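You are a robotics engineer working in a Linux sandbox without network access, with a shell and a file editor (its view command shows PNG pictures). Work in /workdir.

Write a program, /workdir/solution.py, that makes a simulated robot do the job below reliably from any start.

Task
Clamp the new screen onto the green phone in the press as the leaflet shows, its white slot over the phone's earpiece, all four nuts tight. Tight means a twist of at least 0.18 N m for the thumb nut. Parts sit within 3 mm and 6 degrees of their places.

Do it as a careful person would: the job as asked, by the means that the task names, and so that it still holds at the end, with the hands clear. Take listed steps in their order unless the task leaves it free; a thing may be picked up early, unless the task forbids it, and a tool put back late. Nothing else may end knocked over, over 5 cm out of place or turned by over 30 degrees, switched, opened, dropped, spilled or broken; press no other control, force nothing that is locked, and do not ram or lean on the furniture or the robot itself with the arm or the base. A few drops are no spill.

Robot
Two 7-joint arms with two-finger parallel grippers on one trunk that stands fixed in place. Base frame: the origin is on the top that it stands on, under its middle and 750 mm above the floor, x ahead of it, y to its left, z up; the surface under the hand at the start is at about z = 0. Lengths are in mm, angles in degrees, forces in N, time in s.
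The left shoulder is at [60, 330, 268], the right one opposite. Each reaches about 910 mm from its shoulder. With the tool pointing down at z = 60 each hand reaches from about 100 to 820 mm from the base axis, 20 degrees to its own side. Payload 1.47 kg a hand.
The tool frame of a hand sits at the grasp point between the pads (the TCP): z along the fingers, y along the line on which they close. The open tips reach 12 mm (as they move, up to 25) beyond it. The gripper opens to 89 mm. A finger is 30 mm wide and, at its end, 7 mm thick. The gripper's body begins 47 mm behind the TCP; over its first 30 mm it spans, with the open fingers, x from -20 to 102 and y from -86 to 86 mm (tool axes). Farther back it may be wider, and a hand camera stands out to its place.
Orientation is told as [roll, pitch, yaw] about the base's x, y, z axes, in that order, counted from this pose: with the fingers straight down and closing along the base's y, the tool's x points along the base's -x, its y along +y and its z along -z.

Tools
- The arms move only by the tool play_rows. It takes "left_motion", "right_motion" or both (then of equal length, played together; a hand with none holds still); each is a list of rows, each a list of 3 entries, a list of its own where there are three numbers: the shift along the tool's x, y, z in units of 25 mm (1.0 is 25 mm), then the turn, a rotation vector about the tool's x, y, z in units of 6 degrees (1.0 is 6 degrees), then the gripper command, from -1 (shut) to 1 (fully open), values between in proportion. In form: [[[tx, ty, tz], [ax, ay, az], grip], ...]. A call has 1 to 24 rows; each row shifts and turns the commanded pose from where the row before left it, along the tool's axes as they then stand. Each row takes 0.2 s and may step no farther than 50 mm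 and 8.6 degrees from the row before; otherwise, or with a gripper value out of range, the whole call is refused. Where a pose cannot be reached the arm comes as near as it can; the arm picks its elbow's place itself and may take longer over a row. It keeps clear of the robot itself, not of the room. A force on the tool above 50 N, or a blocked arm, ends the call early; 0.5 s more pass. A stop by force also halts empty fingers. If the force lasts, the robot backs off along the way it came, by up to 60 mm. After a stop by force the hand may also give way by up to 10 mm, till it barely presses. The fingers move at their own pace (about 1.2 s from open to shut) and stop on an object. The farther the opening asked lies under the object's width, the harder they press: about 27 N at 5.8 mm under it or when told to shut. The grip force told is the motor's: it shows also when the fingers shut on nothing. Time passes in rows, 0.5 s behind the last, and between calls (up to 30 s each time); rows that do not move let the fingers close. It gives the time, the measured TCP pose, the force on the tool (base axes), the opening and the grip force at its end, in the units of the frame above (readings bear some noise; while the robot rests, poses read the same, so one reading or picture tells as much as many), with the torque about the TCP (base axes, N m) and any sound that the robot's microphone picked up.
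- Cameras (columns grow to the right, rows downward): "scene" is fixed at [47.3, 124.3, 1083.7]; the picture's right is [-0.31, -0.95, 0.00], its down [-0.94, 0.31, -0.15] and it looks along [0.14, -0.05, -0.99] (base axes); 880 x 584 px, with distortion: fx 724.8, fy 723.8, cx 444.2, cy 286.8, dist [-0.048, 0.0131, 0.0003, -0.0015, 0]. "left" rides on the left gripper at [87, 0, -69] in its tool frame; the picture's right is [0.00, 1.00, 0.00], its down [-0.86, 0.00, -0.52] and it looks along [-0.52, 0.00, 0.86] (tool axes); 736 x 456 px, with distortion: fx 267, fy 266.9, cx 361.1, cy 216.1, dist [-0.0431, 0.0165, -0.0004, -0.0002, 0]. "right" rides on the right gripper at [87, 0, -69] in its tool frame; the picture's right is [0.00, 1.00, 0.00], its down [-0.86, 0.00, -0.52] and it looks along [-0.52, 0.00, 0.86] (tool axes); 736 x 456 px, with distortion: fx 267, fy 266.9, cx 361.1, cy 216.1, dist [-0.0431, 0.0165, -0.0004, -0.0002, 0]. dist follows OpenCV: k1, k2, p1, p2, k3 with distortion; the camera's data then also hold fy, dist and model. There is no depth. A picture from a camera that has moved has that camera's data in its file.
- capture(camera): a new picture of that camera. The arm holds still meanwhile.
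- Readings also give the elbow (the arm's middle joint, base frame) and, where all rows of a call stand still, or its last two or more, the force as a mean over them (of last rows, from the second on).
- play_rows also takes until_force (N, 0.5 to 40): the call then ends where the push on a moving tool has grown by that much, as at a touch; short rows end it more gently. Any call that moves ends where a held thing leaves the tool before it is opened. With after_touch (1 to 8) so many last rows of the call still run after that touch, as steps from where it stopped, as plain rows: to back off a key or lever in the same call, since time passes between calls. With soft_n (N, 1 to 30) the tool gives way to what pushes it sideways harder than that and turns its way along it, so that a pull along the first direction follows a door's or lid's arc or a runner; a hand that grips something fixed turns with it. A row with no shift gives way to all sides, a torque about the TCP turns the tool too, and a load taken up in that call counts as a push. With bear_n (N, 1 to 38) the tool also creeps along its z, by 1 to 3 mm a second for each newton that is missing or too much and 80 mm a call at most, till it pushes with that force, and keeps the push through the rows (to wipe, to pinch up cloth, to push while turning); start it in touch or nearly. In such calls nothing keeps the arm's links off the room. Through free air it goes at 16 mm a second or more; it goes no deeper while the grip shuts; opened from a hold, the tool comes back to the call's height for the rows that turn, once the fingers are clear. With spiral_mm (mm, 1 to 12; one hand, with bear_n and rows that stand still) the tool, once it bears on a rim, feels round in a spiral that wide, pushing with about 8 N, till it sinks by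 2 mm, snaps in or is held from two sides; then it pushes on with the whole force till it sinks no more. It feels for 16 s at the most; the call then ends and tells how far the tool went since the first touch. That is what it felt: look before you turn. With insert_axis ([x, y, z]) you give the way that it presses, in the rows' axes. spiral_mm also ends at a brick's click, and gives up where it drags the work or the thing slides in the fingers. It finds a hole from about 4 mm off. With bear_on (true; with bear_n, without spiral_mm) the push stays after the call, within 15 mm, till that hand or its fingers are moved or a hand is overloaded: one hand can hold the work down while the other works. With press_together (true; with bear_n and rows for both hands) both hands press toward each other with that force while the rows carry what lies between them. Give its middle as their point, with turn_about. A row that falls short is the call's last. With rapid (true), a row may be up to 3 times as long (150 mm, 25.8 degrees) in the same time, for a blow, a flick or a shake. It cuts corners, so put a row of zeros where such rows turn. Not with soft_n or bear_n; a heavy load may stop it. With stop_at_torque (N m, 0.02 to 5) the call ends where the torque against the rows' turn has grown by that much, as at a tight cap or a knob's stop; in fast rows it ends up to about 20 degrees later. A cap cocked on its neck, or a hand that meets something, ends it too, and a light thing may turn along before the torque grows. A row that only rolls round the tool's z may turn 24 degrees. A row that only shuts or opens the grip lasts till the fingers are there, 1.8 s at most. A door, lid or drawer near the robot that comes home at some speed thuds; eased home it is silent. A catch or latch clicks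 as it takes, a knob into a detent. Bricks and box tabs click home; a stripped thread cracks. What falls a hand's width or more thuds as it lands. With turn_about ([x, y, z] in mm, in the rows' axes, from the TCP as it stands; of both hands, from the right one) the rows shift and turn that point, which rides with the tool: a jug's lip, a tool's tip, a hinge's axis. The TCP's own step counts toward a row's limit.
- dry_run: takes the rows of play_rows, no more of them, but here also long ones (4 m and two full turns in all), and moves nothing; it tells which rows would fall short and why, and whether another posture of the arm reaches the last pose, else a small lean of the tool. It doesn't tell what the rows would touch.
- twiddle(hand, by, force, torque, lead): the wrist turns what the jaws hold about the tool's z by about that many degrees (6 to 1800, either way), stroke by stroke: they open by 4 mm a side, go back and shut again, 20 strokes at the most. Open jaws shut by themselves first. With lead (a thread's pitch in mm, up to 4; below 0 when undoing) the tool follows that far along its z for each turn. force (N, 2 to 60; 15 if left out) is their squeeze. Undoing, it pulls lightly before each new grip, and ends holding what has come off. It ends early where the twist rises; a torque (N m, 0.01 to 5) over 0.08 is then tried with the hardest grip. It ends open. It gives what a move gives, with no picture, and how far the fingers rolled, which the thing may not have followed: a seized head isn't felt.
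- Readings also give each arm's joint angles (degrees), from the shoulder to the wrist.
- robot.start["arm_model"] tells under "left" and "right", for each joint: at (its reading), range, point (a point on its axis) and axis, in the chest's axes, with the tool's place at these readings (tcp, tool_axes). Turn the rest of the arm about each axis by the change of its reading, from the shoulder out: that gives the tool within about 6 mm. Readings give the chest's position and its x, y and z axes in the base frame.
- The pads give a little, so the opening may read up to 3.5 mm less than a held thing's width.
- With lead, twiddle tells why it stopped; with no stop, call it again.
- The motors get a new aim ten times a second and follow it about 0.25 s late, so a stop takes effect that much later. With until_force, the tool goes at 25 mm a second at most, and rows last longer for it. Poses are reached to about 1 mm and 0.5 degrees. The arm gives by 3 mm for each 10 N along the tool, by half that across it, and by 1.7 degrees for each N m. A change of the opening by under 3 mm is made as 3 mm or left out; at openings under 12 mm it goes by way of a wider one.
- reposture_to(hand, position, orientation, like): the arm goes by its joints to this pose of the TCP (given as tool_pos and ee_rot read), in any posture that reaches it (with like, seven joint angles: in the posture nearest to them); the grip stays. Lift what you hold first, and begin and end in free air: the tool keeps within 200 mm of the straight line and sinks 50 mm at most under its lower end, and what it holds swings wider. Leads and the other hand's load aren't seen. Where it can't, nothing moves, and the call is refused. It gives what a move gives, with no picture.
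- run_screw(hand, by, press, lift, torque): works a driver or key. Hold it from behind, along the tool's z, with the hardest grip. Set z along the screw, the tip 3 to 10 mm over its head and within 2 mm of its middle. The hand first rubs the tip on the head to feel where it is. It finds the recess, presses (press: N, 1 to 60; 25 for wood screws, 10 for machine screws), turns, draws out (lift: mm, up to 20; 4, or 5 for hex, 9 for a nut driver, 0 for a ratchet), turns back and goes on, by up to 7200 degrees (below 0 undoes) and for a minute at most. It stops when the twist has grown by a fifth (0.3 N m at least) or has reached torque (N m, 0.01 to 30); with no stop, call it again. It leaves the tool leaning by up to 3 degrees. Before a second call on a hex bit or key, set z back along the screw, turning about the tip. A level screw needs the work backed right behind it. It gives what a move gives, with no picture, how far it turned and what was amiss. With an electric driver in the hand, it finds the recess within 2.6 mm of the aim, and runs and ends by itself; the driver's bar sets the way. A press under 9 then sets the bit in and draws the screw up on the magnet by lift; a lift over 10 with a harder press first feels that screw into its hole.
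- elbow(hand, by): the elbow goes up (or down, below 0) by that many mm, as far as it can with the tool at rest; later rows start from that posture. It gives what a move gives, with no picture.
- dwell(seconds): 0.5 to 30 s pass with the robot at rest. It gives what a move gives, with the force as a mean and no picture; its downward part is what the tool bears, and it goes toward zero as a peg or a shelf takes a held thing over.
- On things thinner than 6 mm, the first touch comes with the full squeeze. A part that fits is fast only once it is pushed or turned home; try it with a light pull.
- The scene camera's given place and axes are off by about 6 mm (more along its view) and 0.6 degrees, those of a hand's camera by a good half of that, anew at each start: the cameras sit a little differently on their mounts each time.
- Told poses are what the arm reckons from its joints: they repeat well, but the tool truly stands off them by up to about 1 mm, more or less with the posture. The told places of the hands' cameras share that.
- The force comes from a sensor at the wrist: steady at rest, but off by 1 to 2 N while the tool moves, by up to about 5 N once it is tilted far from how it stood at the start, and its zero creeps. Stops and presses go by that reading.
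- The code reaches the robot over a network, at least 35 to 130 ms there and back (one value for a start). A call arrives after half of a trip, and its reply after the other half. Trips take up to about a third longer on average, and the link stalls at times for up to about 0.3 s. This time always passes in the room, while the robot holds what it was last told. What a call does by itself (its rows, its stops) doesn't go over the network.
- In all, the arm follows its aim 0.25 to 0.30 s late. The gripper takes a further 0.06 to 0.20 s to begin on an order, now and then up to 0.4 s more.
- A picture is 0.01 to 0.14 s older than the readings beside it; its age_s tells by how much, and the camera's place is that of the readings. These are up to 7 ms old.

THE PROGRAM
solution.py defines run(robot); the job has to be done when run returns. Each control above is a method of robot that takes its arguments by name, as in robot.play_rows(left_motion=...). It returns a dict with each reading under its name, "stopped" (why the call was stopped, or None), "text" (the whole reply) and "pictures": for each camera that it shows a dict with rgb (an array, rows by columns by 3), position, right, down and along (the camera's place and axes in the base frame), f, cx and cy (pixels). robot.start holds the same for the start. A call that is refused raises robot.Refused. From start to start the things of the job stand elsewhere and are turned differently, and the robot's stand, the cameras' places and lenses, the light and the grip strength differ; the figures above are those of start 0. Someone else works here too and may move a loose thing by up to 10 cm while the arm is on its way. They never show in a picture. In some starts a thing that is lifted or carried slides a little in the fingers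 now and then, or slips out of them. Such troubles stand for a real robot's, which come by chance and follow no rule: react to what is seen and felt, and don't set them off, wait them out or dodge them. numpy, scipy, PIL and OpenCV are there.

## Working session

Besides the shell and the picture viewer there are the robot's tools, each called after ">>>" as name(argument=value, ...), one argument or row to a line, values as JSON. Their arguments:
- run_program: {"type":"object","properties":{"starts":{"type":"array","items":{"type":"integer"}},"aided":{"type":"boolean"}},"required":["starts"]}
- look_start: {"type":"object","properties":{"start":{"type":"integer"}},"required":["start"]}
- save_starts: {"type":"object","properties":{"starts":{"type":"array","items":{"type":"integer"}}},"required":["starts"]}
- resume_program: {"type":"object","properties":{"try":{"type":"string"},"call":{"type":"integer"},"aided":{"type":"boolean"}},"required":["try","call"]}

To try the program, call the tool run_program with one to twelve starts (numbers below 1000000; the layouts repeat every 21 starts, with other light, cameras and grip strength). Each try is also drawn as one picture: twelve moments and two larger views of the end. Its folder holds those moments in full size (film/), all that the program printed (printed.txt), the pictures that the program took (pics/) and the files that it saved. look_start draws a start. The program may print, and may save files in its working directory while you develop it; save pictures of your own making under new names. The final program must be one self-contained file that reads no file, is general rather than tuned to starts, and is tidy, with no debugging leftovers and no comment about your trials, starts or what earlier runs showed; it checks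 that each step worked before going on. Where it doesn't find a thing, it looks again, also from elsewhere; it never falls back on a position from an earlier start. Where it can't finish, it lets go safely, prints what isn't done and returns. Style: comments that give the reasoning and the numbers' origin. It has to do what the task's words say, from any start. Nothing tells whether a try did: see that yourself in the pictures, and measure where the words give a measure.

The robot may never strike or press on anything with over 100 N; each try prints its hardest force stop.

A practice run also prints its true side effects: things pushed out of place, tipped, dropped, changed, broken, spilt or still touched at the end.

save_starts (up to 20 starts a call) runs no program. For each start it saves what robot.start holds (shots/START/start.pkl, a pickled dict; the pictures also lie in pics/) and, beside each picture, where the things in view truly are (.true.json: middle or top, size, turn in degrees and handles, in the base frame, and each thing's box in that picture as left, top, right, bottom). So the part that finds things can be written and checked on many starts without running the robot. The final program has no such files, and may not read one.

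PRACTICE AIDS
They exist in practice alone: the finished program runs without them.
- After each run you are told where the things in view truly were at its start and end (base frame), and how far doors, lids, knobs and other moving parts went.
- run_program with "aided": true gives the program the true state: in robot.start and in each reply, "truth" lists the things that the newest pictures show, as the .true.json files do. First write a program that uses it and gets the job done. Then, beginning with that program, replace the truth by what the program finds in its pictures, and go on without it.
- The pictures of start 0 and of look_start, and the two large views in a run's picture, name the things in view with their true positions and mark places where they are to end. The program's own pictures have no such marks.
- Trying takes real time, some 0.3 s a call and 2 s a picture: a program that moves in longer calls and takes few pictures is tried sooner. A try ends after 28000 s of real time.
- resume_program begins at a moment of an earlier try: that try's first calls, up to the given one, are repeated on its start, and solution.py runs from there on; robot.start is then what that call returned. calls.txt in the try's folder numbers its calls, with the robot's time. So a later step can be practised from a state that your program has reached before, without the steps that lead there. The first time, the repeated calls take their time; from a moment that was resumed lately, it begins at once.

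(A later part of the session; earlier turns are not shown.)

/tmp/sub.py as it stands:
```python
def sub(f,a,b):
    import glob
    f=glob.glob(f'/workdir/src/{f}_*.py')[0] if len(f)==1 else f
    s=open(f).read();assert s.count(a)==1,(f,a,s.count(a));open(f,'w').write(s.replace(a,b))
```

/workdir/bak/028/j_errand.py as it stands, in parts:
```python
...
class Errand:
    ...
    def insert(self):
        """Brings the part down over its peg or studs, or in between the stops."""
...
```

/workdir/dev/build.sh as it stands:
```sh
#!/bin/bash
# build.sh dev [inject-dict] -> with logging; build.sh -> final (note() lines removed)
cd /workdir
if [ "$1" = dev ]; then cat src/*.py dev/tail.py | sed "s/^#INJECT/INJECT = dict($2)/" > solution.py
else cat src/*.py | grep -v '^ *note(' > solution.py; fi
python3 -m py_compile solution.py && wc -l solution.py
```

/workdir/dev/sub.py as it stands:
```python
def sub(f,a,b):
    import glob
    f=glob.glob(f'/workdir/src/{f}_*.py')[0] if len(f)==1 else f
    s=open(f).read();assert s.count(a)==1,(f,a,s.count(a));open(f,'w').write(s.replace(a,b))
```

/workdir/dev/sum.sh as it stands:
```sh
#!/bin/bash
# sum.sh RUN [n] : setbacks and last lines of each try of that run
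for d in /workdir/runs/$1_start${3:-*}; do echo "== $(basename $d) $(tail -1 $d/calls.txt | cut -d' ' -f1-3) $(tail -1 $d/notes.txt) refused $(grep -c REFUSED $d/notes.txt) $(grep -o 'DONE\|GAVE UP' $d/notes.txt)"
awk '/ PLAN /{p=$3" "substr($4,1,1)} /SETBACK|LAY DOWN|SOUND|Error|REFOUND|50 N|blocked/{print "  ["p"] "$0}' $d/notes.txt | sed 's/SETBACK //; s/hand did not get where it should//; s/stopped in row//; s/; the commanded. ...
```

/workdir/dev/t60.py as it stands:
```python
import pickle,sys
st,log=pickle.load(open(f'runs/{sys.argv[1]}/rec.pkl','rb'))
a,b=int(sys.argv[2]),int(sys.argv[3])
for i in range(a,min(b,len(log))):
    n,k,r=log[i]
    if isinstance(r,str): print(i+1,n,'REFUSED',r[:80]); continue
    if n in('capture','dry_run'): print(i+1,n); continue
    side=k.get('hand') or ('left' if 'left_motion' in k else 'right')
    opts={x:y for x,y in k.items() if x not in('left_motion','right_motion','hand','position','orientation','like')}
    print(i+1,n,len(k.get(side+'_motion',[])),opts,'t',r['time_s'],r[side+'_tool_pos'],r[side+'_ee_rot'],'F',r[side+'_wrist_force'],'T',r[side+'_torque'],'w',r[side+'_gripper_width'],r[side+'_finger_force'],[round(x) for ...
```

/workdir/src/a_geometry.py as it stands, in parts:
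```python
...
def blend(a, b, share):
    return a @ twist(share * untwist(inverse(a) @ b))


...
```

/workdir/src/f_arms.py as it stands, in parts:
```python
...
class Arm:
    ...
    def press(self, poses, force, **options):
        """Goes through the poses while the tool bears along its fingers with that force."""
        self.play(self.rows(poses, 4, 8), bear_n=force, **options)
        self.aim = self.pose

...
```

```bash
cd /workdir; export OMP_NUM_THREADS=1; python3 - <<'EOF'
import sys
sys.path.insert(0,'dev')
from sub import sub
sub('k','''    arm.press([blend(arm.aim, motion @ arm.aim, share) for share in np.linspace(0, 1, 24)], 5)
''','''    # Sliding takes a few newtons; at 20 N something is caught.
    arm.press([blend(arm.aim, motion @ arm.aim, share) for share in np.linspace(0, 1, 24)], 5, until_force=20)
''')
EOF
dev/sum.sh 064 60 377 | tail -32; dev/sum.sh 064 60 380 | tail -8; awk '$1>=188 && $1<=266' runs/064_start371/notes.txt | grep -v "SNAP\|sightings" | cut -c1-140
```

```text
== 064_start377 1181 1929.5 s cpu 108 refused 11 DONE
  [stop r] 92 there is no free way for the right hand
  [stop r] 101 there is no free way for the right hand
  [stop l] 117 the stop slipped out of the fingers
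  [stop l] 124 REFOUND stop [185 282 0.00] 0.00 None 0.83 []
  [stop r] 135 the stop is not where it was
  [stop r] 142 REFOUND stop [224 354 0.00] 0.00 None 0.68 []
  [stop r] 152 there is no free way for the right hand
  [stop l] 211 the stop slipped out of the fingers
  [stop l] 223 REFOUND stop [205 150 0.00] 0.00 None 0.71 []
  [pad r] 257 the pad slipped out of the fingers
  [pad r] 264 REFOUND pad [375 85 13.7] 174 None 0.78 []
  [pad r] 284 REFOUND pad [454 83 0.00] 0.00 None 0.89 []
  [phone l] 335 the left  ( 15 : the held thing left the tool; the co
  [phone l] 342 REFOUND phone [399 291 8.8] 13.4 None 0.76 []
  [phone l] 348 REFOUND screen [349 391 12.0] 0.00 None 0.80 []
  [phone l] 360 the left  ( 7 : the held thing left the tool; the com
  [phone l] 367 REFOUND phone [396 306 8.9] 17.0 None 0.81 []
  [phone l] 378 STOP play_rows 19 : the force on the tool passed its limit at 50 N (the readings are from after the stop); th
  [phone l] 387 REFOUND phone [242 342 0.00] 0.00 None 0.77 []
  [phone l] 398 REFOUND screen [336 396 13.3] 21 None 0.80 []
  [screen l] 433 the screen is not where it was
  [screen l] 440 REFOUND screen [336 397 12.0] 0.00 None 0.85 []
  [screen l] 446 STOP play_rows 22 : the arm was blocked (hand on something outside)
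  [screen l] 455 REFOUND screen [284 384 0.00] 0.00 None 0.96 []
  [screen r] 475 LAY DOWN [442 84 2.1]
  [screen r] 480 the screen has slid in the fingers
  [screen r] 488 REFOUND screen [441 82 0.00] 0.00 None 0.96 []
  [nut l] 922 the nut slipped out of the fingers
  [nut l] 929 REFOUND nut [110 -148 0.00] 0.00 None 0.85 []
  [nut l] 570 REFOUND nut [447 295 16.0] 180 None 0.81 []
  [nut l] 664 the nut slipped out of the fingers
  [nut l] 671 REFOUND nut [197 17.1 0.00] 0.00 None 0.90 []
  [nut r] 754 no hand can take the nut
  [nut r] 764 REFOUND nut [447 294 16.0] 180 None 0.76 []
  [nut r] 779 REFOUND nut [468 282 16.0] 180 None 0.81 []
  [nut l] 801 REFOUND nut [457 150 16.0] 180 None 0.80 []
  [nut l] 822 REFOUND nut [461 128 0.00] 0.00 None 0.84 []
188 REFOUND stop [423 415 23] 90 None 0.75 []
188 PLAN stop left [423 415 23] None 8.3 0.00 62 [-11.9 4.5 -0.23 151 0.05 25 -136]
192 follow [-0.01 0.01 -0.00] 0.82 4.9
195 follow [0.01 -0.01 -0.00] 0.76 0
197 grip -8.2 [-1.7 1.5 6.6]
199 SETBACK the fingers did not get hold of the stop
207 REFOUND stop [424 414 23] 90 None 0.74 []
212 DRAG stop [417 404 34] [14.1 -14.1 0.00] 0.00 0.15 []
213 dragged [433 390 60] [1.5 1.2 3.9] [] []
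222 REFOUND stop [418 418 23] 90 None 0.72 []
222 PLAN stop left [418 418 23] None 9.3 30 30 [-20 20 -2.5 126 19.1 61 19.2]
226 follow [-0.04 0.04 0.00] 0.83 5.3
229 follow [0.05 -0.05 -0.00] 0.80 0
231 grip -0.30 [0.50 1.5 0.30]
233 down [0.95 -0.72 -0.60] [0.50 1.5 0.50] True
243 REFOUND stop [412 405 23] 90 None 0.71 []
243 PLAN stop left [412 405 23] None 7.0 0.00 62 [-9.6 4.8 0.57 152 -0.11 24 -85]
247 follow [-0.27 0.27 0.00] 0.81 3.3
250 follow [0.03 -0.03 -0.00] 0.73 0
252 grip -0.30 [0.30 0.90 0.80]
254 down [-0.18 -0.27 -0.26] [0.00 1.4 -0.80] True
264 REFOUND stop [412 400 0.00] 0.00 None 0.79 []
264 PLAN stop left [412 400 0.00] 3 0.27 0.00 0.00 [-10.1 3.0 -0.21 153 0.03 24 110]
```

View /workdir/runs/064_start377/film.png

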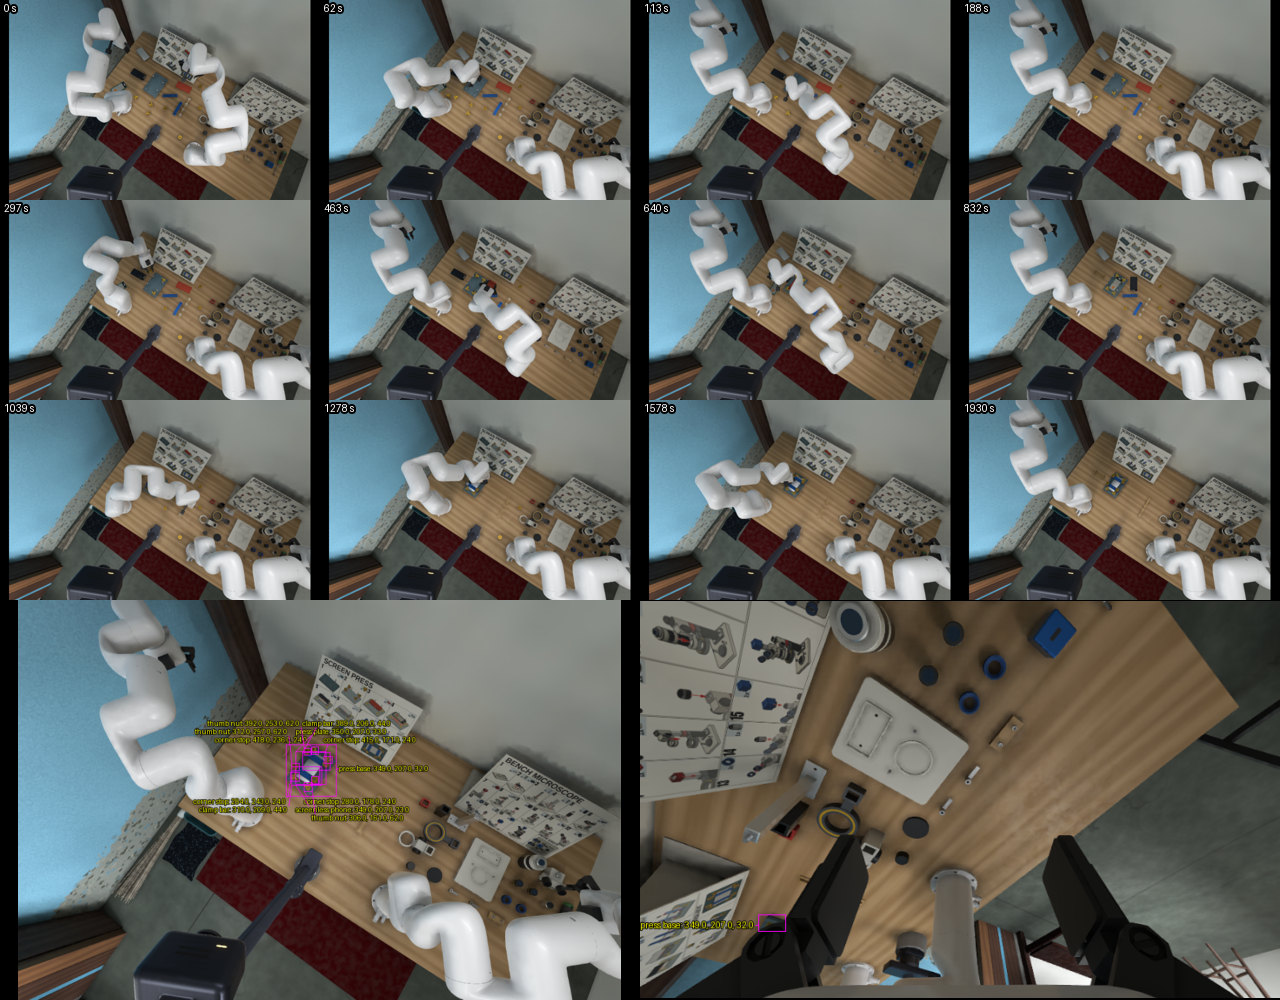

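```bash
cd /workdir; cp -r src bak/066; dev/build.sh dev "stop=0.12,pad=0.15,phone=0.15,screen=0.15,plate=0.15,bar=0.15,washer=0.15,nut=0.2"
```

```text
2808 solution.py
```

>>> run_program(
  starts=[381,382,383,384,385,386,387,388,389,390,391],
)

```text
start 381: the program ran to its end; ended at 1836 s after 1146 calls; force stops 0; side effects: none; picture: runs/066_start381/film.png
truly, at the start (base frame, mm): press base middle [325.0, 378.0, 32.0], turned -88.0 degrees; corner stop middle [468.0, 283.0, 10.0], turned 124.0 degrees; corner stop middle [281.0, 208.0, 10.0], turned 112.0 degrees; corner stop middle [188.0, 478.0, 10.0], turned -119.0 degrees; corner stop middle [194.0, 294.0, 10.0], turned -168.0 degrees; silicone pad middle [466.0, 172.0, 3.0], turned -89.0 degrees; screenless phone middle [182.0, 594.0, 4.0], turned 73.0 degrees; new screen middle [354.0, 580.0, 13.0], turned -90.0 degrees; press plate middle [488.0, 666.0, 5.0], turned 55.0 degrees; clamp bar middle [130.0, 189.0, 6.0], turned 36.0 degrees; clamp bar middle [342.0, -13.0, 6.0], turned -91.0 degrees; thick washer middle [242.0, 103.0, 12.0], turned -90.0 degrees; thick washer middle [292.0, 103.0, 12.0], turned -90.0 degrees; thick washer middle [342.0, 103.0, 12.0], turned -90.0 degrees; thick washer middle [392.0, 103.0, 12.0], turned -90.0 degrees; thumb nut middle [110.0, 76.0, 8.0], turned -106.0 degrees
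truly, at the end (base frame, mm): press base middle [323.0, 378.0, 32.0], turned -87.0 degrees; corner stop middle [359.0, 312.0, 24.0], turned -87.0 degrees; corner stop middle [294.0, 309.0, 24.0], turned -177.0 degrees; corner stop middle [287.0, 444.0, 24.0], turned 94.0 degrees; corner stop middle [352.0, 447.0, 24.0], turned 4.0 degrees; silicone pad middle [325.0, 378.0, 16.0], turned -87.0 degrees; screenless phone middle [323.0, 377.0, 23.0], turned 93.0 degrees; new screen middle [323.0, 378.0, 27.0], turned 93.0 degrees; press plate middle [324.0, 378.0, 33.0], turned 93.0 degrees; clamp bar middle [322.0, 417.0, 44.0], turned 93.0 degrees; clamp bar middle [326.0, 338.0, 44.0], turned -87.0 degrees; thick washer middle [278.0, 335.0, 51.0], turned 104.0 degrees; thick washer middle [273.0, 414.0, 51.0], turned 154.0 degrees; thick washer middle [369.0, 420.0, 52.0], turned -28.0 degrees; thick washer middle [373.0, 340.0, 52.0], turned -40.0 degrees; thumb nut middle [277.0, 335.0, 61.0], turned 85.0 degrees
The screen is clamped on the phone, and all four nuts are tight.

start 382: the program ran to its end; ended at 1837 s after 1140 calls; force stops 0; side effects: none; picture: runs/066_start382/film.png
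truly, at the start (base frame, mm): press base middle [368.0, 370.0, 32.0], turned -57.0 degrees; corner stop middle [68.0, 152.0, 10.0], turned 2.0 degrees; corner stop middle [212.0, 365.0, 10.0], turned -64.0 degrees; corner stop middle [187.0, 274.0, 10.0], turned 26.0 degrees; silicone pad middle [375.0, 156.0, 3.0], turned -8.0 degrees; screenless phone middle [229.0, 551.0, 4.0], turned 6.0 degrees; new screen middle [349.0, 575.0, 13.0], turned -92.0 degrees; press plate middle [469.0, 682.0, 5.0], turned 165.0 degrees; clamp bar middle [341.0, 226.0, 6.0], turned -91.0 degrees; clamp bar middle [143.0, 219.0, 6.0], turned -95.0 degrees; thick washer middle [242.0, 103.0, 12.0], turned -90.0 degrees; thick washer middle [292.0, 103.0, 12.0], turned -90.0 degrees; thick washer middle [342.0, 103.0, 12.0], turned -90.0 degrees; thick washer middle [381.0, 102.0, 12.0], turned -92.0 degrees; thumb nut middle [127.0, 46.0, 8.0], turned -105.0 degrees; thumb nut middle [562.0, 33.0, 8.0], turned -33.0 degrees
truly, at the end (base frame, mm): press base middle [366.0, 368.0, 32.0], turned -58.0 degrees; corner stop middle [374.0, 294.0, 24.0], turned -148.0 degrees; corner stop middle [302.0, 408.0, 24.0], turned 121.0 degrees; corner stop middle [357.0, 442.0, 24.0], turned 32.0 degrees; corner stop middle [429.0, 328.0, 24.0], turned -58.0 degrees; silicone pad middle [365.0, 367.0, 16.0], turned -58.0 degrees; screenless phone middle [365.0, 368.0, 23.0], turned -58.0 degrees; new screen middle [366.0, 368.0, 27.0], turned -58.0 degrees; press plate middle [366.0, 367.0, 33.0], turned 122.0 degrees; clamp bar middle [388.0, 334.0, 44.0], turned -58.0 degrees; clamp bar middle [346.0, 401.0, 44.0], turned -58.0 degrees; thick washer middle [386.0, 427.0, 52.0],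 turned -33.0 degrees; thick washer middle [347.0, 309.0, 52.0], turned -58.0 degrees; thick washer middle [428.0, 360.0, 52.0], turned -60.0 degrees; thumb nut middle [346.0, 309.0, 62.0], turned 4.0 degrees; thumb nut middle [428.0, 360.0, 62.0], turned -104.0 degrees
The screen is clamped on the phone, and all four nuts are tight.

start 383: the program ran to its end; ended at 1871 s after 1154 calls; force stops 0; side effects: none; picture: runs/066_start383/film.png
truly, at the start (base frame, mm): press base middle [357.0, 375.0, 32.0], turned -90.0 degrees; corner stop middle [216.0, 507.0, 10.0], turned -148.0 degrees; corner stop middle [183.0, 429.0, 10.0], turned 103.0 degrees; corner stop middle [473.0, 343.0, 10.0], turned 32.0 degrees; corner stop middle [284.0, 509.0, 10.0], turned 76.0 degrees; silicone pad middle [467.0, 170.0, 3.0], turned -90.0 degrees; screenless phone middle [103.0, 524.0, 4.0], turned 101.0 degrees; new screen middle [354.0, 580.0, 13.0], turned -90.0 degrees; press plate middle [440.0, 575.0, 5.0], turned -90.0 degrees; clamp bar middle [360.0, 203.0, 6.0], turned -41.0 degrees; clamp bar middle [178.0, 223.0, 6.0], turned 136.0 degrees; thick washer middle [247.0, 102.0, 12.0], turned -87.0 degrees; thick washer middle [292.0, 103.0, 12.0], turned -90.0 degrees; thick washer middle [342.0, 103.0, 12.0], turned -90.0 degrees; thick washer middle [392.0, 103.0, 12.0], turned -90.0 degrees; thumb nut middle [283.0, 40.0, 8.0], turned 99.0 degrees
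truly, at the end (base frame, mm): press base middle [355.0, 375.0, 32.0], turned -90.0 degrees; corner stop middle [388.0, 307.0, 24.0], turned -91.0 degrees; corner stop middle [323.0, 307.0, 24.0], turned 179.0 degrees; corner stop middle [323.0, 442.0, 24.0], turned 88.0 degrees; corner stop middle [389.0, 442.0, 24.0], turned 0.0 degrees; silicone pad middle [355.0, 375.0, 16.0], turned -89.0 degrees; screenless phone middle [356.0, 374.0, 23.0], turned -90.0 degrees; new screen middle [356.0, 374.0, 27.0], turned -90.0 degrees; press plate middle [357.0, 374.0, 33.0], turned -90.0 degrees; clamp bar middle [355.0, 335.0, 44.0], turned -90.0 degrees; clamp bar middle [355.0, 414.0, 44.0], turned -90.0 degrees; thick washer middle [403.0, 414.0, 52.0], turned -24.0 degrees; thick washer middle [403.0, 334.0, 52.0], turned -64.0 degrees; thumb nut middle [403.0, 334.0, 62.0], turned 86.0 degrees; thumb nut middle [307.0, 335.0, 61.0], turned 169.0 degrees; thumb nut middle [308.0, 415.0, 62.0], turned 61.0 degrees
The screen is clamped on the phone, and all four nuts are tight.

start 384: the program ran to its end; ended at 1954 s after 1192 calls; force stops 0; side effects: none; picture: runs/066_start384/film.png
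truly, at the start (base frame, mm): press base middle [318.0, 65.0, 32.0], turned 77.0 degrees; corner stop middle [181.0, -242.0, 10.0], turned -141.0 degrees; corner stop middle [112.0, -156.0, 10.0], turned 151.0 degrees; corner stop middle [100.0, -2.0, 10.0], turned 146.0 degrees; corner stop middle [190.0, 66.0, 10.0], turned 38.0 degrees; silicone pad middle [464.0, -100.0, 3.0], turned -91.0 degrees; screenless phone middle [273.0, 271.0, 4.0], turned -92.0 degrees; new screen middle [354.0, 280.0, 13.0], turned -90.0 degrees; press plate middle [415.0, 422.0, 5.0], turned -3.0 degrees; clamp bar middle [346.0, -86.0, 6.0], turned -95.0 degrees; clamp bar middle [327.0, -143.0, 6.0], turned -97.0 degrees; thick washer middle [242.0, -197.0, 12.0], turned -90.0 degrees; thick washer middle [292.0, -197.0, 12.0], turned -90.0 degrees; thick washer middle [342.0, -197.0, 12.0], turned -90.0 degrees; thick washer middle [392.0, -197.0, 12.0], turned -90.0 degrees; thumb nut middle [213.0, -107.0, 8.0], turned 81.0 degrees
truly, at the end (base frame, mm): press base middle [318.0, 65.0, 32.0], turned 78.0 degrees; corner stop middle [364.0, 124.0, 24.0], turned -13.0 degrees; corner stop middle [272.0, 5.0, 24.0], turned 165.0 degrees; corner stop middle [335.0, -8.0, 24.0], turned -103.0 degrees; corner stop middle [300.0, 137.0, 24.0], turned 78.0 degrees; silicone pad middle [318.0, 63.0, 16.0], turned -102.0 degrees; screenless phone middle [318.0, 64.0, 23.0], turned -102.0 degrees; press plate middle [317.0, 63.0, 33.0], turned 79.0 degrees; clamp bar middle [310.0, 25.0, 44.0], turned -103.0 degrees; clamp bar middle [326.0, 103.0, 44.0], turned -102.0 degrees; thick washer middle [279.0, 113.0, 52.0], turned -77.0 degrees; thick washer middle [373.0, 93.0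, 52.0], turned -71.0 degrees; thumb nut middle [262.0, 36.0, 62.0], turned 7.0 degrees; thumb nut middle [279.0, 114.0, 62.0], turned -102.0 degrees; thumb nut middle [373.0, 93.0, 62.0], turned 59.0 degrees; thumb nut middle [356.0, 15.0, 62.0], turned -156.0 degrees
The screen is clamped on the phone, and all four nuts are tight.

start 385: the program ran to its end; ended at 2144 s after 1296 calls; force stops 0; side effects: none; picture: runs/066_start385/film.png
truly, at the start (base frame, mm): press base middle [357.0, 399.0, 32.0], turned -91.0 degrees; corner stop middle [285.0, 196.0, 10.0], turned 84.0 degrees; corner stop middle [222.0, 364.0, 10.0], turned 11.0 degrees; corner stop middle [230.0, 453.0, 10.0], turned 69.0 degrees; corner stop middle [437.0, 175.0, 10.0], turned -150.0 degrees; silicone pad middle [557.0, 59.0, 3.0], turned -66.0 degrees; screenless phone middle [113.0, 584.0, 4.0], turned -168.0 degrees; new screen middle [354.0, 580.0, 13.0], turned -90.0 degrees; press plate middle [454.0, 583.0, 5.0], turned -94.0 degrees; clamp bar middle [474.0, 383.0, 6.0], turned -172.0 degrees; clamp bar middle [150.0, 337.0, 6.0], turned 170.0 degrees; thick washer middle [242.0, 103.0, 12.0], turned -90.0 degrees; thick washer middle [292.0, 103.0, 12.0], turned -90.0 degrees; thick washer middle [342.0, 103.0, 12.0], turned -90.0 degrees; thick washer middle [392.0, 103.0, 12.0], turned -90.0 degrees; thumb nut middle [65.0, 106.0, 8.0], turned -40.0 degrees
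truly, at the end (base frame, mm): press base middle [357.0, 400.0, 32.0], turned -91.0 degrees; corner stop middle [323.0, 333.0, 24.0], turned 179.0 degrees; corner stop middle [390.0, 467.0, 24.0], turned -1.0 degrees; corner stop middle [325.0, 468.0, 24.0], turned 90.0 degrees; corner stop middle [388.0, 332.0, 24.0], turned -92.0 degrees; silicone pad middle [358.0, 399.0, 16.0], turned -90.0 degrees; screenless phone middle [357.0, 400.0, 23.0], turned 89.0 degrees; new screen middle [357.0, 399.0, 27.0], turned 89.0 degrees; press plate middle [358.0, 399.0, 33.0], turned -91.0 degrees; clamp bar middle [357.0, 439.0, 44.0], turned -91.0 degrees; clamp bar middle [356.0, 359.0, 44.0], turned 89.0 degrees; thick washer middle [308.0, 360.0, 51.0], turned -34.0 degrees; thick washer middle [309.0, 439.0, 52.0], turned -48.0 degrees; thick washer middle [405.0, 438.0, 52.0], turned -24.0 degrees; thick washer middle [403.0, 358.0, 52.0], turned -63.0 degrees; thumb nut middle [309.0, 440.0, 62.0], turned 13.0 degrees
The screen is clamped on the phone, and all four nuts are tight.

start 386: the program ran to its end; ended at 1500 s after 951 calls; force stops 0; side effects: none; picture: runs/066_start386/film.png
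truly, at the start (base frame, mm): press base middle [353.0, 287.0, 32.0], turned 96.0 degrees; corner stop middle [195.0, 55.0, 10.0], turned 76.0 degrees; corner stop middle [264.0, 126.0, 10.0], turned -166.0 degrees; corner stop middle [260.0, 463.0, 10.0], turned 73.0 degrees; silicone pad middle [456.0, 55.0, 3.0], turned -83.0 degrees; screenless phone middle [210.0, 584.0, 4.0], turned 55.0 degrees; new screen middle [354.0, 480.0, 13.0], turned -90.0 degrees; press plate middle [453.0, 505.0, 5.0], turned -64.0 degrees; clamp bar middle [84.0, 213.0, 6.0], turned -108.0 degrees; thick washer middle [242.0, 3.0, 12.0], turned -90.0 degrees; thick washer middle [292.0, 3.0, 12.0], turned -90.0 degrees; thick washer middle [342.0, 3.0, 12.0], turned -90.0 degrees; thick washer middle [392.0, 3.0, 12.0], turned -90.0 degrees; thumb nut middle [333.0, -52.0, 8.0], turned 16.0 degrees; thumb nut middle [426.0, -72.0, 8.0], turned -95.0 degrees; thumb nut middle [115.0, 104.0, 8.0], turned -35.0 degrees
truly, at the end (base frame, mm): press base middle [353.0, 287.0, 32.0], turned 96.0 degrees; corner stop middle [392.0, 223.0, 24.0], turned -83.0 degrees; corner stop middle [328.0, 217.0, 24.0], turned -176.0 degrees; corner stop middle [378.0, 358.0, 24.0], turned 6.0 degrees; corner stop middle [313.0, 351.0, 24.0], turned 95.0 degrees; silicone pad middle [354.0, 288.0, 16.0], turned -84.0 degrees; screenless phone middle [352.0, 287.0, 23.0], turned -84.0 degrees; new screen middle [352.0, 288.0, 27.0], turned -84.0 degrees; press plate middle [352.0, 285.0, 33.0], turned -84.0 degrees; clamp bar middle [357.0, 248.0, 44.0], turned -85.0 degrees; clamp bar middle [349.0, 326.0, 44.0], turned -84.0 degrees; thick washer middle [310.0, 243.0, 52.0], turned -83.0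 degrees; thick washer middle [405.0, 253.0, 52.0], turned -54.0 degrees; thumb nut middle [405.0, 253.0, 62.0], turned -55.0 degrees; thumb nut middle [396.0, 332.0, 62.0], turned -148.0 degrees; thumb nut middle [309.0, 243.0, 62.0], turned -143.0 degrees
The screen is clamped on the phone, and all four nuts are tight.

start 387: the program ran to its end; ended at 1510 s after 991 calls; force stops 0; side effects: none; picture: runs/066_start387/film.png
truly, at the start (base frame, mm): press base middle [344.0, 258.0, 32.0], turned -91.0 degrees; corner stop middle [196.0, 163.0, 10.0], turned -136.0 degrees; corner stop middle [450.0, 246.0, 10.0], turned -70.0 degrees; corner stop middle [159.0, 299.0, 10.0], turned -76.0 degrees; corner stop middle [230.0, 226.0, 10.0], turned 7.0 degrees; silicone pad middle [506.0, -65.0, 3.0], turned -131.0 degrees; screenless phone middle [189.0, 500.0, 4.0], turned 115.0 degrees; new screen middle [354.0, 480.0, 13.0], turned -90.0 degrees; press plate middle [515.0, 549.0, 5.0], turned 157.0 degrees; clamp bar middle [422.0, 130.0, 6.0], turned -87.0 degrees; clamp bar middle [325.0, 62.0, 6.0], turned -87.0 degrees; thick washer middle [245.0, 3.0, 12.0], turned -87.0 degrees; thick washer middle [292.0, 3.0, 12.0], turned -90.0 degrees; thick washer middle [342.0, 3.0, 12.0], turned -90.0 degrees; thick washer middle [392.0, 3.0, 12.0], turned -90.0 degrees; thumb nut middle [96.0, 41.0, 8.0], turned 138.0 degrees
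truly, at the end (base frame, mm): press base middle [344.0, 258.0, 32.0], turned -91.0 degrees; corner stop middle [310.0, 191.0, 24.0], turned 178.0 degrees; corner stop middle [378.0, 324.0, 24.0], turned 0.0 degrees; corner stop middle [313.0, 326.0, 24.0], turned 89.0 degrees; corner stop middle [375.0, 189.0, 24.0], turned -91.0 degrees; screenless phone middle [344.0, 257.0, 23.0], turned 88.0 degrees; new screen middle [344.0, 258.0, 27.0], turned 88.0 degrees; press plate middle [344.0, 257.0, 33.0], turned 89.0 degrees; clamp bar middle [345.0, 297.0, 44.0], turned -92.0 degrees; clamp bar middle [343.0, 219.0, 44.0], turned -92.0 degrees; thick washer middle [295.0, 219.0, 51.0], turned -90.0 degrees; thick washer middle [391.0, 217.0, 52.0], turned -63.0 degrees; thumb nut middle [297.0, 299.0, 61.0], turned 17.0 degrees; thumb nut middle [391.0, 217.0, 62.0], turned -153.0 degrees; thumb nut middle [393.0, 297.0, 62.0], turned 143.0 degrees; thumb nut middle [295.0, 219.0, 61.0], turned -75.0 degrees
The screen is clamped on the phone, and all four nuts are tight.

start 388: the program ran to its end; ended at 1742 s after 1074 calls; force stops 0; side effects: none; picture: runs/066_start388/film.png
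truly, at the start (base frame, mm): press base middle [346.0, 318.0, 32.0], turned -103.0 degrees; corner stop middle [172.0, 260.0, 10.0], turned 0.0 degrees; corner stop middle [164.0, 445.0, 10.0], turned 129.0 degrees; corner stop middle [157.0, 317.0, 10.0], turned -115.0 degrees; corner stop middle [161.0, 522.0, 10.0], turned 100.0 degrees; silicone pad middle [497.0, 42.0, 3.0], turned -24.0 degrees; screenless phone middle [265.0, 551.0, 4.0], turned -84.0 degrees; new screen middle [353.0, 526.0, 13.0], turned -88.0 degrees; press plate middle [449.0, 516.0, 5.0], turned -90.0 degrees; clamp bar middle [342.0, 168.0, 6.0], turned -87.0 degrees; clamp bar middle [340.0, 111.0, 6.0], turned -87.0 degrees; thick washer middle [242.0, 53.0, 12.0], turned -90.0 degrees; thick washer middle [292.0, 53.0, 12.0], turned -90.0 degrees; thick washer middle [342.0, 53.0, 12.0], turned -90.0 degrees; thick washer middle [392.0, 53.0, 12.0], turned -90.0 degrees; thumb nut middle [307.0, -26.0, 8.0], turned 120.0 degrees
truly, at the end (base frame, mm): press base middle [346.0, 319.0, 32.0], turned -104.0 degrees; corner stop middle [393.0, 377.0, 24.0], turned -14.0 degrees; corner stop middle [361.0, 246.0, 24.0], turned -104.0 degrees; corner stop middle [298.0, 261.0, 24.0], turned 167.0 degrees; corner stop middle [330.0, 393.0, 24.0], turned 78.0 degrees; silicone pad middle [346.0, 319.0, 16.0], turned 76.0 degrees; screenless phone middle [346.0, 319.0, 23.0], turned -104.0 degrees; press plate middle [346.0, 319.0, 33.0], turned -104.0 degrees; clamp bar middle [337.0, 280.0, 44.0], turned -103.0 degrees; clamp bar middle [355.0, 358.0, 44.0], turned -103.0 degrees; thick washer middle [308.0, 368.0, 52.0], turned -14.0 degrees; thick washer middle [290.0, 291.0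, 52.0], turned -70.0 degrees; thick washer middle [402.0, 346.0, 52.0], turned -44.0 degrees; thick washer middle [383.0, 270.0, 52.0], turned -98.0 degrees; thumb nut middle [290.0, 292.0, 62.0], turned -179.0 degrees; thumb nut middle [402.0, 347.0, 62.0], turned -117.0 degrees
The screen is clamped on the phone, and all four nuts are tight.

start 389: the program ran to its end; ended at 1654 s after 948 calls; force stops 0; side effects: none; picture: runs/066_start389/film.png
truly, at the start (base frame, mm): press base middle [321.0, 64.0, 32.0], turned 14.0 degrees; corner stop middle [248.0, -67.0, 10.0], turned -123.0 degrees; corner stop middle [136.0, -9.0, 10.0], turned 113.0 degrees; corner stop middle [161.0, -69.0, 10.0], turned -117.0 degrees; corner stop middle [136.0, 143.0, 10.0], turned 122.0 degrees; silicone pad middle [465.0, -142.0, 3.0], turned -93.0 degrees; screenless phone middle [187.0, 267.0, 4.0], turned -83.0 degrees; new screen middle [354.0, 280.0, 13.0], turned -90.0 degrees; press plate middle [458.0, 409.0, 5.0], turned -81.0 degrees; clamp bar middle [83.0, -153.0, 6.0], turned 105.0 degrees; clamp bar middle [344.0, -141.0, 6.0], turned -81.0 degrees; thick washer middle [242.0, -197.0, 12.0], turned -90.0 degrees; thick washer middle [292.0, -197.0, 12.0], turned -90.0 degrees; thick washer middle [342.0, -197.0, 12.0], turned -90.0 degrees; thick washer middle [392.0, -197.0, 12.0], turned -90.0 degrees; thumb nut middle [151.0, 60.0, 8.0], turned 49.0 degrees
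truly, at the end (base frame, mm): press base middle [321.0, 64.0, 32.0], turned 14.0 degrees; corner stop middle [263.0, 16.0, 24.0], turned -166.0 degrees; corner stop middle [379.0, 112.0, 24.0], turned 13.0 degrees; corner stop middle [394.0, 49.0, 24.0], turned -76.0 degrees; corner stop middle [248.0, 79.0, 24.0], turned 104.0 degrees; screenless phone middle [321.0, 64.0, 23.0], turned -166.0 degrees; press plate middle [321.0, 63.0, 33.0], turned -166.0 degrees; clamp bar middle [282.0, 54.0, 44.0], turned -166.0 degrees; clamp bar middle [359.0, 74.0, 44.0], turned 14.0 degrees; thick washer middle [271.0, 100.0, 52.0], turned -77.0 degrees; thumb nut middle [294.0, 8.0, 62.0], turned -92.0 degrees; thumb nut middle [372.0, 27.0, 62.0], turned 120.0 degrees; thumb nut middle [348.0, 120.0, 62.0], turned 46.0 degrees; thumb nut middle [271.0, 101.0, 62.0], turned -144.0 degrees; microscope base middle [362.0, -690.0, 15.0], turned -90.0 degrees; eyepiece middle [382.0, -825.0, 22.0], turned -90.0 degrees
The screen is clamped on the phone, and all four nuts are tight.

start 390: the program ran to its end; ended at 2990 s after 1675 calls; force stops 0; side effects: none; picture: runs/066_start390/film.png
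truly, at the start (base frame, mm): press base middle [148.0, -111.0, 32.0], turned 175.0 degrees; corner stop middle [142.0, 21.0, 10.0], turned -75.0 degrees; corner stop middle [242.0, -351.0, 10.0], turned -24.0 degrees; corner stop middle [184.0, -262.0, 10.0], turned -96.0 degrees; corner stop middle [202.0, 6.0, 10.0], turned -114.0 degrees; silicone pad middle [464.0, -210.0, 3.0], turned -93.0 degrees; screenless phone middle [198.0, 213.0, 4.0], turned -85.0 degrees; new screen middle [354.0, 180.0, 13.0], turned -90.0 degrees; press plate middle [452.0, 125.0, 5.0], turned -76.0 degrees; clamp bar middle [351.0, -162.0, 6.0], turned -91.0 degrees; clamp bar middle [424.0, -96.0, 6.0], turned -106.0 degrees; thick washer middle [242.0, -297.0, 12.0], turned -90.0 degrees; thick washer middle [292.0, -297.0, 12.0], turned -90.0 degrees; thick washer middle [342.0, -297.0, 12.0], turned -90.0 degrees; thick washer middle [392.0, -297.0, 12.0], turned -90.0 degrees; thumb nut middle [389.0, -410.0, 8.0], turned 159.0 degrees
truly, at the end (base frame, mm): press base middle [148.0, -111.0, 32.0], turned 175.0 degrees; corner stop middle [78.0, -137.0, 24.0], turned 174.0 degrees; corner stop middle [212.0, -150.0, 24.0], turned -96.0 degrees; corner stop middle [84.0, -72.0, 24.0], turned 85.0 degrees; corner stop middle [218.0, -85.0, 24.0], turned -4.0 degrees; screenless phone middle [149.0, -111.0, 23.0], turned -5.0 degrees; new screen middle [149.0, -112.0, 27.0], turned -5.0 degrees; press plate middle [149.0, -112.0, 33.0], turned 174.0 degrees; clamp bar middle [109.0, -107.0, 44.0], turned 175.0 degrees; clamp bar middle [187.0, -115.0, 44.0], turned 175.0 degrees; thick washer middle [113.0, -60.0, 52.0], turned -134.0 degrees; thick washer middle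 [105.0, -155.0, 52.0], turned -97.0 degrees; thick washer middle [184.0, -162.0, 52.0], turned -95.0 degrees; thumb nut middle [104.0, -155.0, 61.0], turned 53.0 degrees; thumb nut middle [113.0, -59.0, 62.0], turned -3.0 degrees; thumb nut middle [192.0, -67.0, 62.0], turned -49.0 degrees
The screen is clamped on the phone, and all four nuts are tight.

start 391: the program ran to its end; ended at 1850 s after 1127 calls; force stops 0; side effects: none; picture: runs/066_start391/film.png
truly, at the start (base frame, mm): press base middle [321.0, 293.0, 32.0], turned -81.0 degrees; corner stop middle [258.0, -74.0, 10.0], turned 63.0 degrees; corner stop middle [228.0, 445.0, 10.0], turned -2.0 degrees; corner stop middle [457.0, 413.0, 10.0], turned -111.0 degrees; corner stop middle [184.0, 135.0, 10.0], turned -12.0 degrees; silicone pad middle [465.0, 175.0, 3.0], turned -102.0 degrees; screenless phone middle [184.0, 583.0, 4.0], turned 22.0 degrees; new screen middle [354.0, 480.0, 13.0], turned -90.0 degrees; press plate middle [494.0, 604.0, 5.0], turned 80.0 degrees; clamp bar middle [153.0, 230.0, 6.0], turned -82.0 degrees; clamp bar middle [310.0, 96.0, 6.0], turned -67.0 degrees; thick washer middle [242.0, 3.0, 12.0], turned -90.0 degrees; thick washer middle [292.0, 3.0, 12.0], turned -90.0 degrees; thick washer middle [342.0, 3.0, 12.0], turned -90.0 degrees; thick washer middle [392.0, 3.0, 12.0], turned -90.0 degrees; thumb nut middle [50.0, 147.0, 8.0], turned -83.0 degrees
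truly, at the end (base frame, mm): press base middle [321.0, 293.0, 32.0], turned -81.0 degrees; corner stop middle [300.0, 222.0, 24.0], turned -170.0 degrees; corner stop middle [279.0, 355.0, 24.0], turned 100.0 degrees; corner stop middle [342.0, 365.0, 24.0], turned 8.0 degrees; corner stop middle [365.0, 232.0, 24.0], turned -82.0 degrees; silicone pad middle [323.0, 293.0, 16.0], turned -80.0 degrees; screenless phone middle [321.0, 294.0, 23.0], turned -81.0 degrees; new screen middle [321.0, 294.0, 27.0], turned -81.0 degrees; press plate middle [322.0, 293.0, 33.0], turned 99.0 degrees; clamp bar middle [315.0, 332.0, 44.0], turned -81.0 degrees; clamp bar middle [328.0, 254.0, 44.0], turned -81.0 degrees; thick washer middle [281.0, 246.0, 52.0], turned -80.0 degrees; thick washer middle [268.0, 325.0, 52.0], turned -82.0 degrees; thick washer middle [375.0, 262.0, 52.0], turned -55.0 degrees; thick washer middle [362.0, 340.0, 52.0], turned -51.0 degrees; thumb nut middle [362.0, 340.0, 62.0], turned -124.0 degrees
The screen is clamped on the phone, and all four nuts are tight.
```

```bash
cd /workdir; dev/sum.sh 066 40 | grep -v "slipped out\|left the tool\|not where it was" | grep -v "REFOUND.* 0.00\] 0.00 None" | cut -c1-110
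```

```text
== 066_start381 1146 1836.2 s cpu 107 refused 0 DONE
  [plate l] 255 REFOUND plate [397 430 19.7] 39 None 0.79 []
  [plate l] 266 the fingers did not get hold of the plate
  [plate l] 274 REFOUND plate [395 432 18.7] 38 None 0.84 []
  [plate l] 289 REFOUND plate [396 432 17.8] 35 None 0.82 []
== 066_start382 1140 1836.5 s cpu 78 refused 0 DONE
  [nut l] 525 REFOUND nut [452 290 16.0] 180 None 0.73 []
  [nut l] 704 REFOUND nut [199 39 16.0] 180 None 0.76 []
== 066_start383 1147 1870.7 s cpu 96 refused 7 DONE
  [pad l] 185 REFOUND pad [357 377 14.0] 0.00 0 0.79 []
  [bar r] 307 there is no free way for the right hand
  [bar r] 317 there is no free way for the right hand
  [nut l] 661 REFOUND nut [276 363 21] 136 None 0.73 []
  [nut l] 681 REFOUND nut [409 223 16.0] 180 None 0.81 []
  [nut r] 704 REFOUND nut [405 222 16.0] 180 None 0.74 []
  [nut l] 730 REFOUND nut [414 213 14.1] 90 None 0.82 []
  [nut l] 829 no hand can take the nut
  [nut l] 836 REFOUND nut [275 363 21] 137 None 0.72 []
  [nut l] 851 REFOUND nut [274 371 16.0] 180 None 0.83 []
  [nut l] 851 no hand can take the nut
  [nut l] 857 REFOUND nut [274 371 16.0] 180 None 0.84 []
  [nut l] 872 REFOUND nut [250 385 16.0] 180 None 0.78 []
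== 066_start384 1191 1953.8 s cpu 125 refused 1 DONE
  [stop l] 141 LAY DOWN [405 -2.7 0.00]
  [stop l] 145 the stop has slid in the fingers
  [plate l] 356 LAY DOWN [434 42 2.3]
  [plate l] 362 the plate has slid in the fingers
  [washer l] 484 REFOUND washer [389 -34 9.7] 90 None 0.79 []
== 066_start385 1296 2144.1 s cpu 140 refused 0 DONE
  [stop r] 68 REFOUND stop [366 206 10.5] 90 None 0.71 []
  [stop r] 181 the fingers did not get hold of the stop
  [stop r] 222 REFOUND stop [366 209 8.0] 90 None 0.70 []
  [stop r] 283 a stop is nowhere to be seen
  [stop r] 315 a stop is nowhere to be seen
  [stop r] 347 REFOUND stop [348 207 23] 90 None 0.53 []
  [stop r] 395 REFOUND stop [345 220 8.0] 90 None 0.53 []
  [stop r] 442 a stop is nowhere to be seen
  [stop r] 474 REFOUND stop [327 215 8.0] 90 None 0.52 []
  [bar l] 670 REFOUND bar [291 408 24] 22 None 0.87 []
== 066_start386 951 1499.6 s cpu 71 refused 0 DONE
  [plate l] 265 REFOUND plate [352 286 28] 0.00 0 0.86 []
== 066_start387 991 1510.2 s cpu 60 refused 0 DONE
  [pad r] 166 REFOUND pad [423 99 11.7] 0.42 None 0.79 []
  [nut r] 489 REFOUND nut [444 18.5 16.0] 180 None 0.80 []
== 066_start388 1073 1741.7 s cpu 82 refused 1 DONE
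  [screen l] 248 REFOUND screen [350 357 32] 3.3 None 0.74 []
  [screen l] 248 no hand can take the screen
  [screen l] 254 REFOUND screen [350 357 32] 3.2 None 0.78 []
  [screen l] 254 the screen can be neither grasped nor slid clear
  [screen l] 254 no hand can take the screen
  [screen l] 260 REFOUND screen [350 357 32] 3.2 None 0.78 []
  [screen l] 260 the screen can be neither grasped nor slid clear
  [nut l] 480 REFOUND nut [328 -3.1 14.1] 90 None 0.85 []
== 066_start389 948 1653.5 s cpu 63 refused 0 DONE
== 066_start390 1667 2989.9 s cpu 297 refused 8 DONE
  [stop l] 71 REFOUND stop [230 45 10.5] 90 None 0.71 []
  [stop l] 117 REFOUND stop [222 -188 10.5] 90 None 0.74 []
  [stop l] 153 REFOUND stop [251 -121 24] 90 None 0.75 []
  [stop l] 210 the fingers did not get hold of the stop
  [stop l] 248 REFOUND stop [210 -206 24] 91 None 0.51 []
  [stop l] 248 the stop can be neither grasped nor slid clear
  [nut l] 278 REFOUND stop [219 -188 8.0] 90 None 0.75 []
  [stop l] 320 no hand can take the stop
  [stop l] 363 REFOUND stop [251 -122 24] 90 None 0.80 []
  [stop l] 379 REFOUND stop [259 -121 10.5] 90 None 0.78 []
  [stop r] 402 the fingers did not get hold of the stop
  [stop r] 410 REFOUND stop [257 -119 23] 90 None 0.57 []
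  [stop r] 434 REFOUND stop [255 -213 10.5] 90 None 0.76 []
  [stop l] 445 the fingers did not get hold of the stop
  [stop l] 453 REFOUND stop [255 -219 10.5] 90 None 0.74 []
  [stop l] 468 REFOUND stop [270 -206 23] 90 None 0.52 []
  [stop l] 480 REFOUND stop [271 -207 23] 90 None 0.57 []
  [stop l] 498 REFOUND stop [262 -236 10.5] 90 None 0.74 []
  [stop l] 509 the fingers did not get hold of the stop
  [stop l] 520 REFOUND stop [262 -243 10.5] 90 None 0.79 []
  [stop l] 535 REFOUND stop [277 -242 10.5] 90 None 0.80 []
  [stop l] 546 the fingers did not get hold of the stop
  [stop l] 554 REFOUND stop [276 -246 10.5] 90 None 0.80 []
  [stop l] 569 REFOUND stop [291 -244 10.5] 90 None 0.76 []
  [stop l] 580 the fingers did not get hold of the stop
  [stop l] 588 REFOUND stop [288 -242 23] 90 None 0.58 []
  [stop l] 603 REFOUND stop [274 -213 23] 90 None 0.73 []
  [stop r] 620 the fingers did not get hold of the stop
  [stop r] 628 REFOUND stop [269 -214 23] 90 None 0.77 []
  [stop r] 649 REFOUND stop [269 -209 23] 90 None 0.72 []
== 066_start391 1121 1849.6 s cpu 121 refused 6 DONE
  [screen l] 277 REFOUND screen [405 308 9.3] 14.8 None 0.76 []
  [screen l] 277 no hand can take the screen
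  [screen l] 283 REFOUND screen [405 308 9.3] 14.6 None 0.74 []
  [bar r] 395 STOP play_rows 10 : the arm was blocked (arm near the other arm)
  [bar r] 402 there is no free way for the right hand
  [bar r] 411 there is no free way for the right hand
```

```bash
cd /workdir; export OMP_NUM_THREADS=1; grep -h -B4 "did not get hold" runs/06[146]_start*/notes.txt | grep -E "PLAN|grip" | cut -c1-100 | paste - - | sed 's/\[[^]]*\]\t/\t/' | cut -c1-110; echo; awk '$1>=384 && $1<=412' runs/066_start391/notes.txt | cut -c1-150; python3 dev/t60.py 066_start391 394 402 | cut -c1-170; awk '$1>=248 && $1<=300' runs/066_start388/notes.txt | grep -v "SNAP\|sight" | cut -c1-130
```

```text
239 PLAN stop left [448 456 10.5] None 7.1 24 62 	248 grip -7.9 [2.2 -0.40 3.7]
273 PLAN stop left [445 458 10.5] None 7.1 28 47 	283 grip -8.3 [0.50 -0.30 0.40]
308 PLAN stop left [439 462 10.5] None 4.1 28 47 	318 grip -6.1 [0.50 -0.40 1.0]
182 grip -7.0 	188 PLAN stop left [423 415 23] None 8.3 0.00 62 [-11.9 4.5 -0.23 151 0.05 25 -136]
197 grip -8.2 	264 grip -9.9 [0.70 0.90 -0.20]
179 grip -10.8 	197 PLAN stop left [222 -188 10.5] None 8.8 21 62 [59 40 9.7 93 12.1 61 -45]
208 grip -7.9 	391 PLAN stop right [259 -121 10.5] None 10.2 50 31 [43 30 0.15 115 5.4 84 -144]
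400 grip -5.6 	434 PLAN stop left [255 -213 10.5] None 4.4 28 61 [49 29 17.3 121 44 18.5 31]
443 grip -5.2 	507 grip -11.6 [-1.0 -0.30 1.6]
535 PLAN stop left [277 -242 10.5] None 4.5 28 61 	544 grip -4.8 [-2.2 1.5 2.3]
569 PLAN stop left [291 -244 10.5] None 4.4 28 61 	578 grip -5.6 [-1.5 0.90 1.6]
618 grip -7.3 	

384 down [-0.10 -0.12 19.6] [-0.10 -0.20 -0.70] False
385 down [0.27 -0.29 -0.12] [-0.40 -0.30 0.60] True
388 press [0.30 0.05 -0.04] 0.80 0.80
388 placed [1.0 0.07 0.43 0.11 -0.11 0.36] 0.72
388 SNAP 388
388 PLAN bar right [154 230 0.00] None 3.4 30 30 [65 44 7.7 89 24 64 -131]
394 REFUSED reposture_to it found no way there; nothing moved
395 STOP play_rows 10 (left hand): the arm was blocked (arm near the other arm); the commanded pose is now the measured one
397 REFUSED reposture_to it found no way there; nothing moved
400 REFUSED reposture_to it found no way there; nothing moved
402 SETBACK there is no free way for the right hand
402 SNAP 399
402 PLAN bar right [154 230 0.00] None 4.7 15.0 15.0 [68 38 8.9 97 10.7 51 -120]
403 REFUSED reposture_to it found no way there; nothing moved
406 REFUSED reposture_to it found no way there; nothing moved
409 REFUSED reposture_to it found no way there; nothing moved
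411 SETBACK there is no free way for the right hand
411 SNAP 405
411 PLAN bar left [154 230 0.00] None 5.3 30 30 [82 -48 -81 173 -40 60 -120]
395 play_rows 10 {} t 628.5 [208.1, 213.4, 143.6] [-0.4, 27.0, 8.8] F [-1.3, -0.4, -2.7] T [-0.01, -0.01, 0.02] w 35.7 0.0 [63, 34, 3, 84, 21, 78, -130] stopped in row 10
396 play_rows 9 {} t 631.7 [279.0, -70.5, 341.2] [0.6, -0.2, 8.6] F [-0.3, 0.3, 0.2] T [-0.05, -0.03, 0.02] w 35.7 0.0 [56, -28, -5, 124, -2, 82, -137] 
397 reposture_to REFUSED it found no way there; nothing moved
398 play_rows 10 {} t 635.1 [202.1, 221.0, 131.3] [0.0, 27.6, 8.9] F [-0.7, 0.0, 0.0] T [-0.02, -0.08, 0.02] w 35.7 0.1 [64, 36, 4, 84, 22, 77, -130] 
399 play_rows 10 {} t 637.9 [278.2, -71.7, 339.2] [0.4, 0.3, 8.6] F [0.0, 0.0, 0.3] T [-0.01, 0.01, 0.02] w 35.7 0.1 [56, -27, -5, 124, -2, 83, -137] 
400 reposture_to REFUSED it found no way there; nothing moved
401 play_rows 10 {} t 640.7 [204.4, 217.0, 191.3] [0.1, 27.0, 8.5] F [-0.5, 0.1, 0.3] T [-0.02, -0.07, 0.02] w 35.7 0.2 [62, 32, 5, 80, 20, 83, -127] 
402 play_rows 9 {} t 643.9 [279.2, -70.1, 338.2] [0.3, 0.3, 8.3] F [-0.5, 0.0, 0.4] T [-0.02, -0.08, 0.02] w 35.7 0.0 [56, -27, -5, 124, -2, 82, -136] 
248 REFOUND screen [350 357 32] 3.3 None 0.74 []
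248 SETBACK no hand can take the screen
254 REFOUND screen [350 357 32] 3.2 None 0.78 []
254 SETBACK the screen can be neither grasped nor slid clear
254 SETBACK no hand can take the screen
260 REFOUND screen [350 357 32] 3.2 None 0.78 []
260 SETBACK the screen can be neither grasped nor slid clear
260 PLAN screen left [350 357 32] None 6.6 3.2 0.00 [-10.0 -6.6 -2.1 159 -6.6 26 50]
263 follow [-0.04 0.10 -0.01] 0.89 2.6
266 follow [0.76 -0.11 -0.12] 0.68 0
268 grip 0.20 [-0.70 -1.2 4.4]
271 down [0.06 -1.5 0.20] [0.20 0.30 0.00] True
274 follow [0.50 -1.3 -1.1] 0.78 2.4
274 PLAN screen left [279 506 0.00] 0 2.5 30 30 [-44 7.3 -6.0 147 24 52 19.0]
279 follow [-1.3 0.11 -0.08] 0.84 0.71
282 follow [-0.05 0.07 -0.05] 0.78 0
286 grip -0.20 [-0.40 0.30 5.9]
287 follow [-0.48 -0.01 -0.10] 0.60 0
290 held [0.29 -0.19 0.55 0.02 0.10 0.21] 0.72
290 press [-0.19 0.20 -0.06] 0.62 0.61
292 held [0.18 -0.01 0.62 -0.41 -0.05 0.10] 0.60
292 press [-0.66 -0.71 -0.55] 0.54 0.35
294 down [0.11 -0.27 4.5] [-0.20 0.20 -0.60] False
297 press [-1.3 0.70 0.57] 0.45 0.70
297 placed [1.8 -0.72 0.88 -0.10 0.63 0.38] 0.68
```

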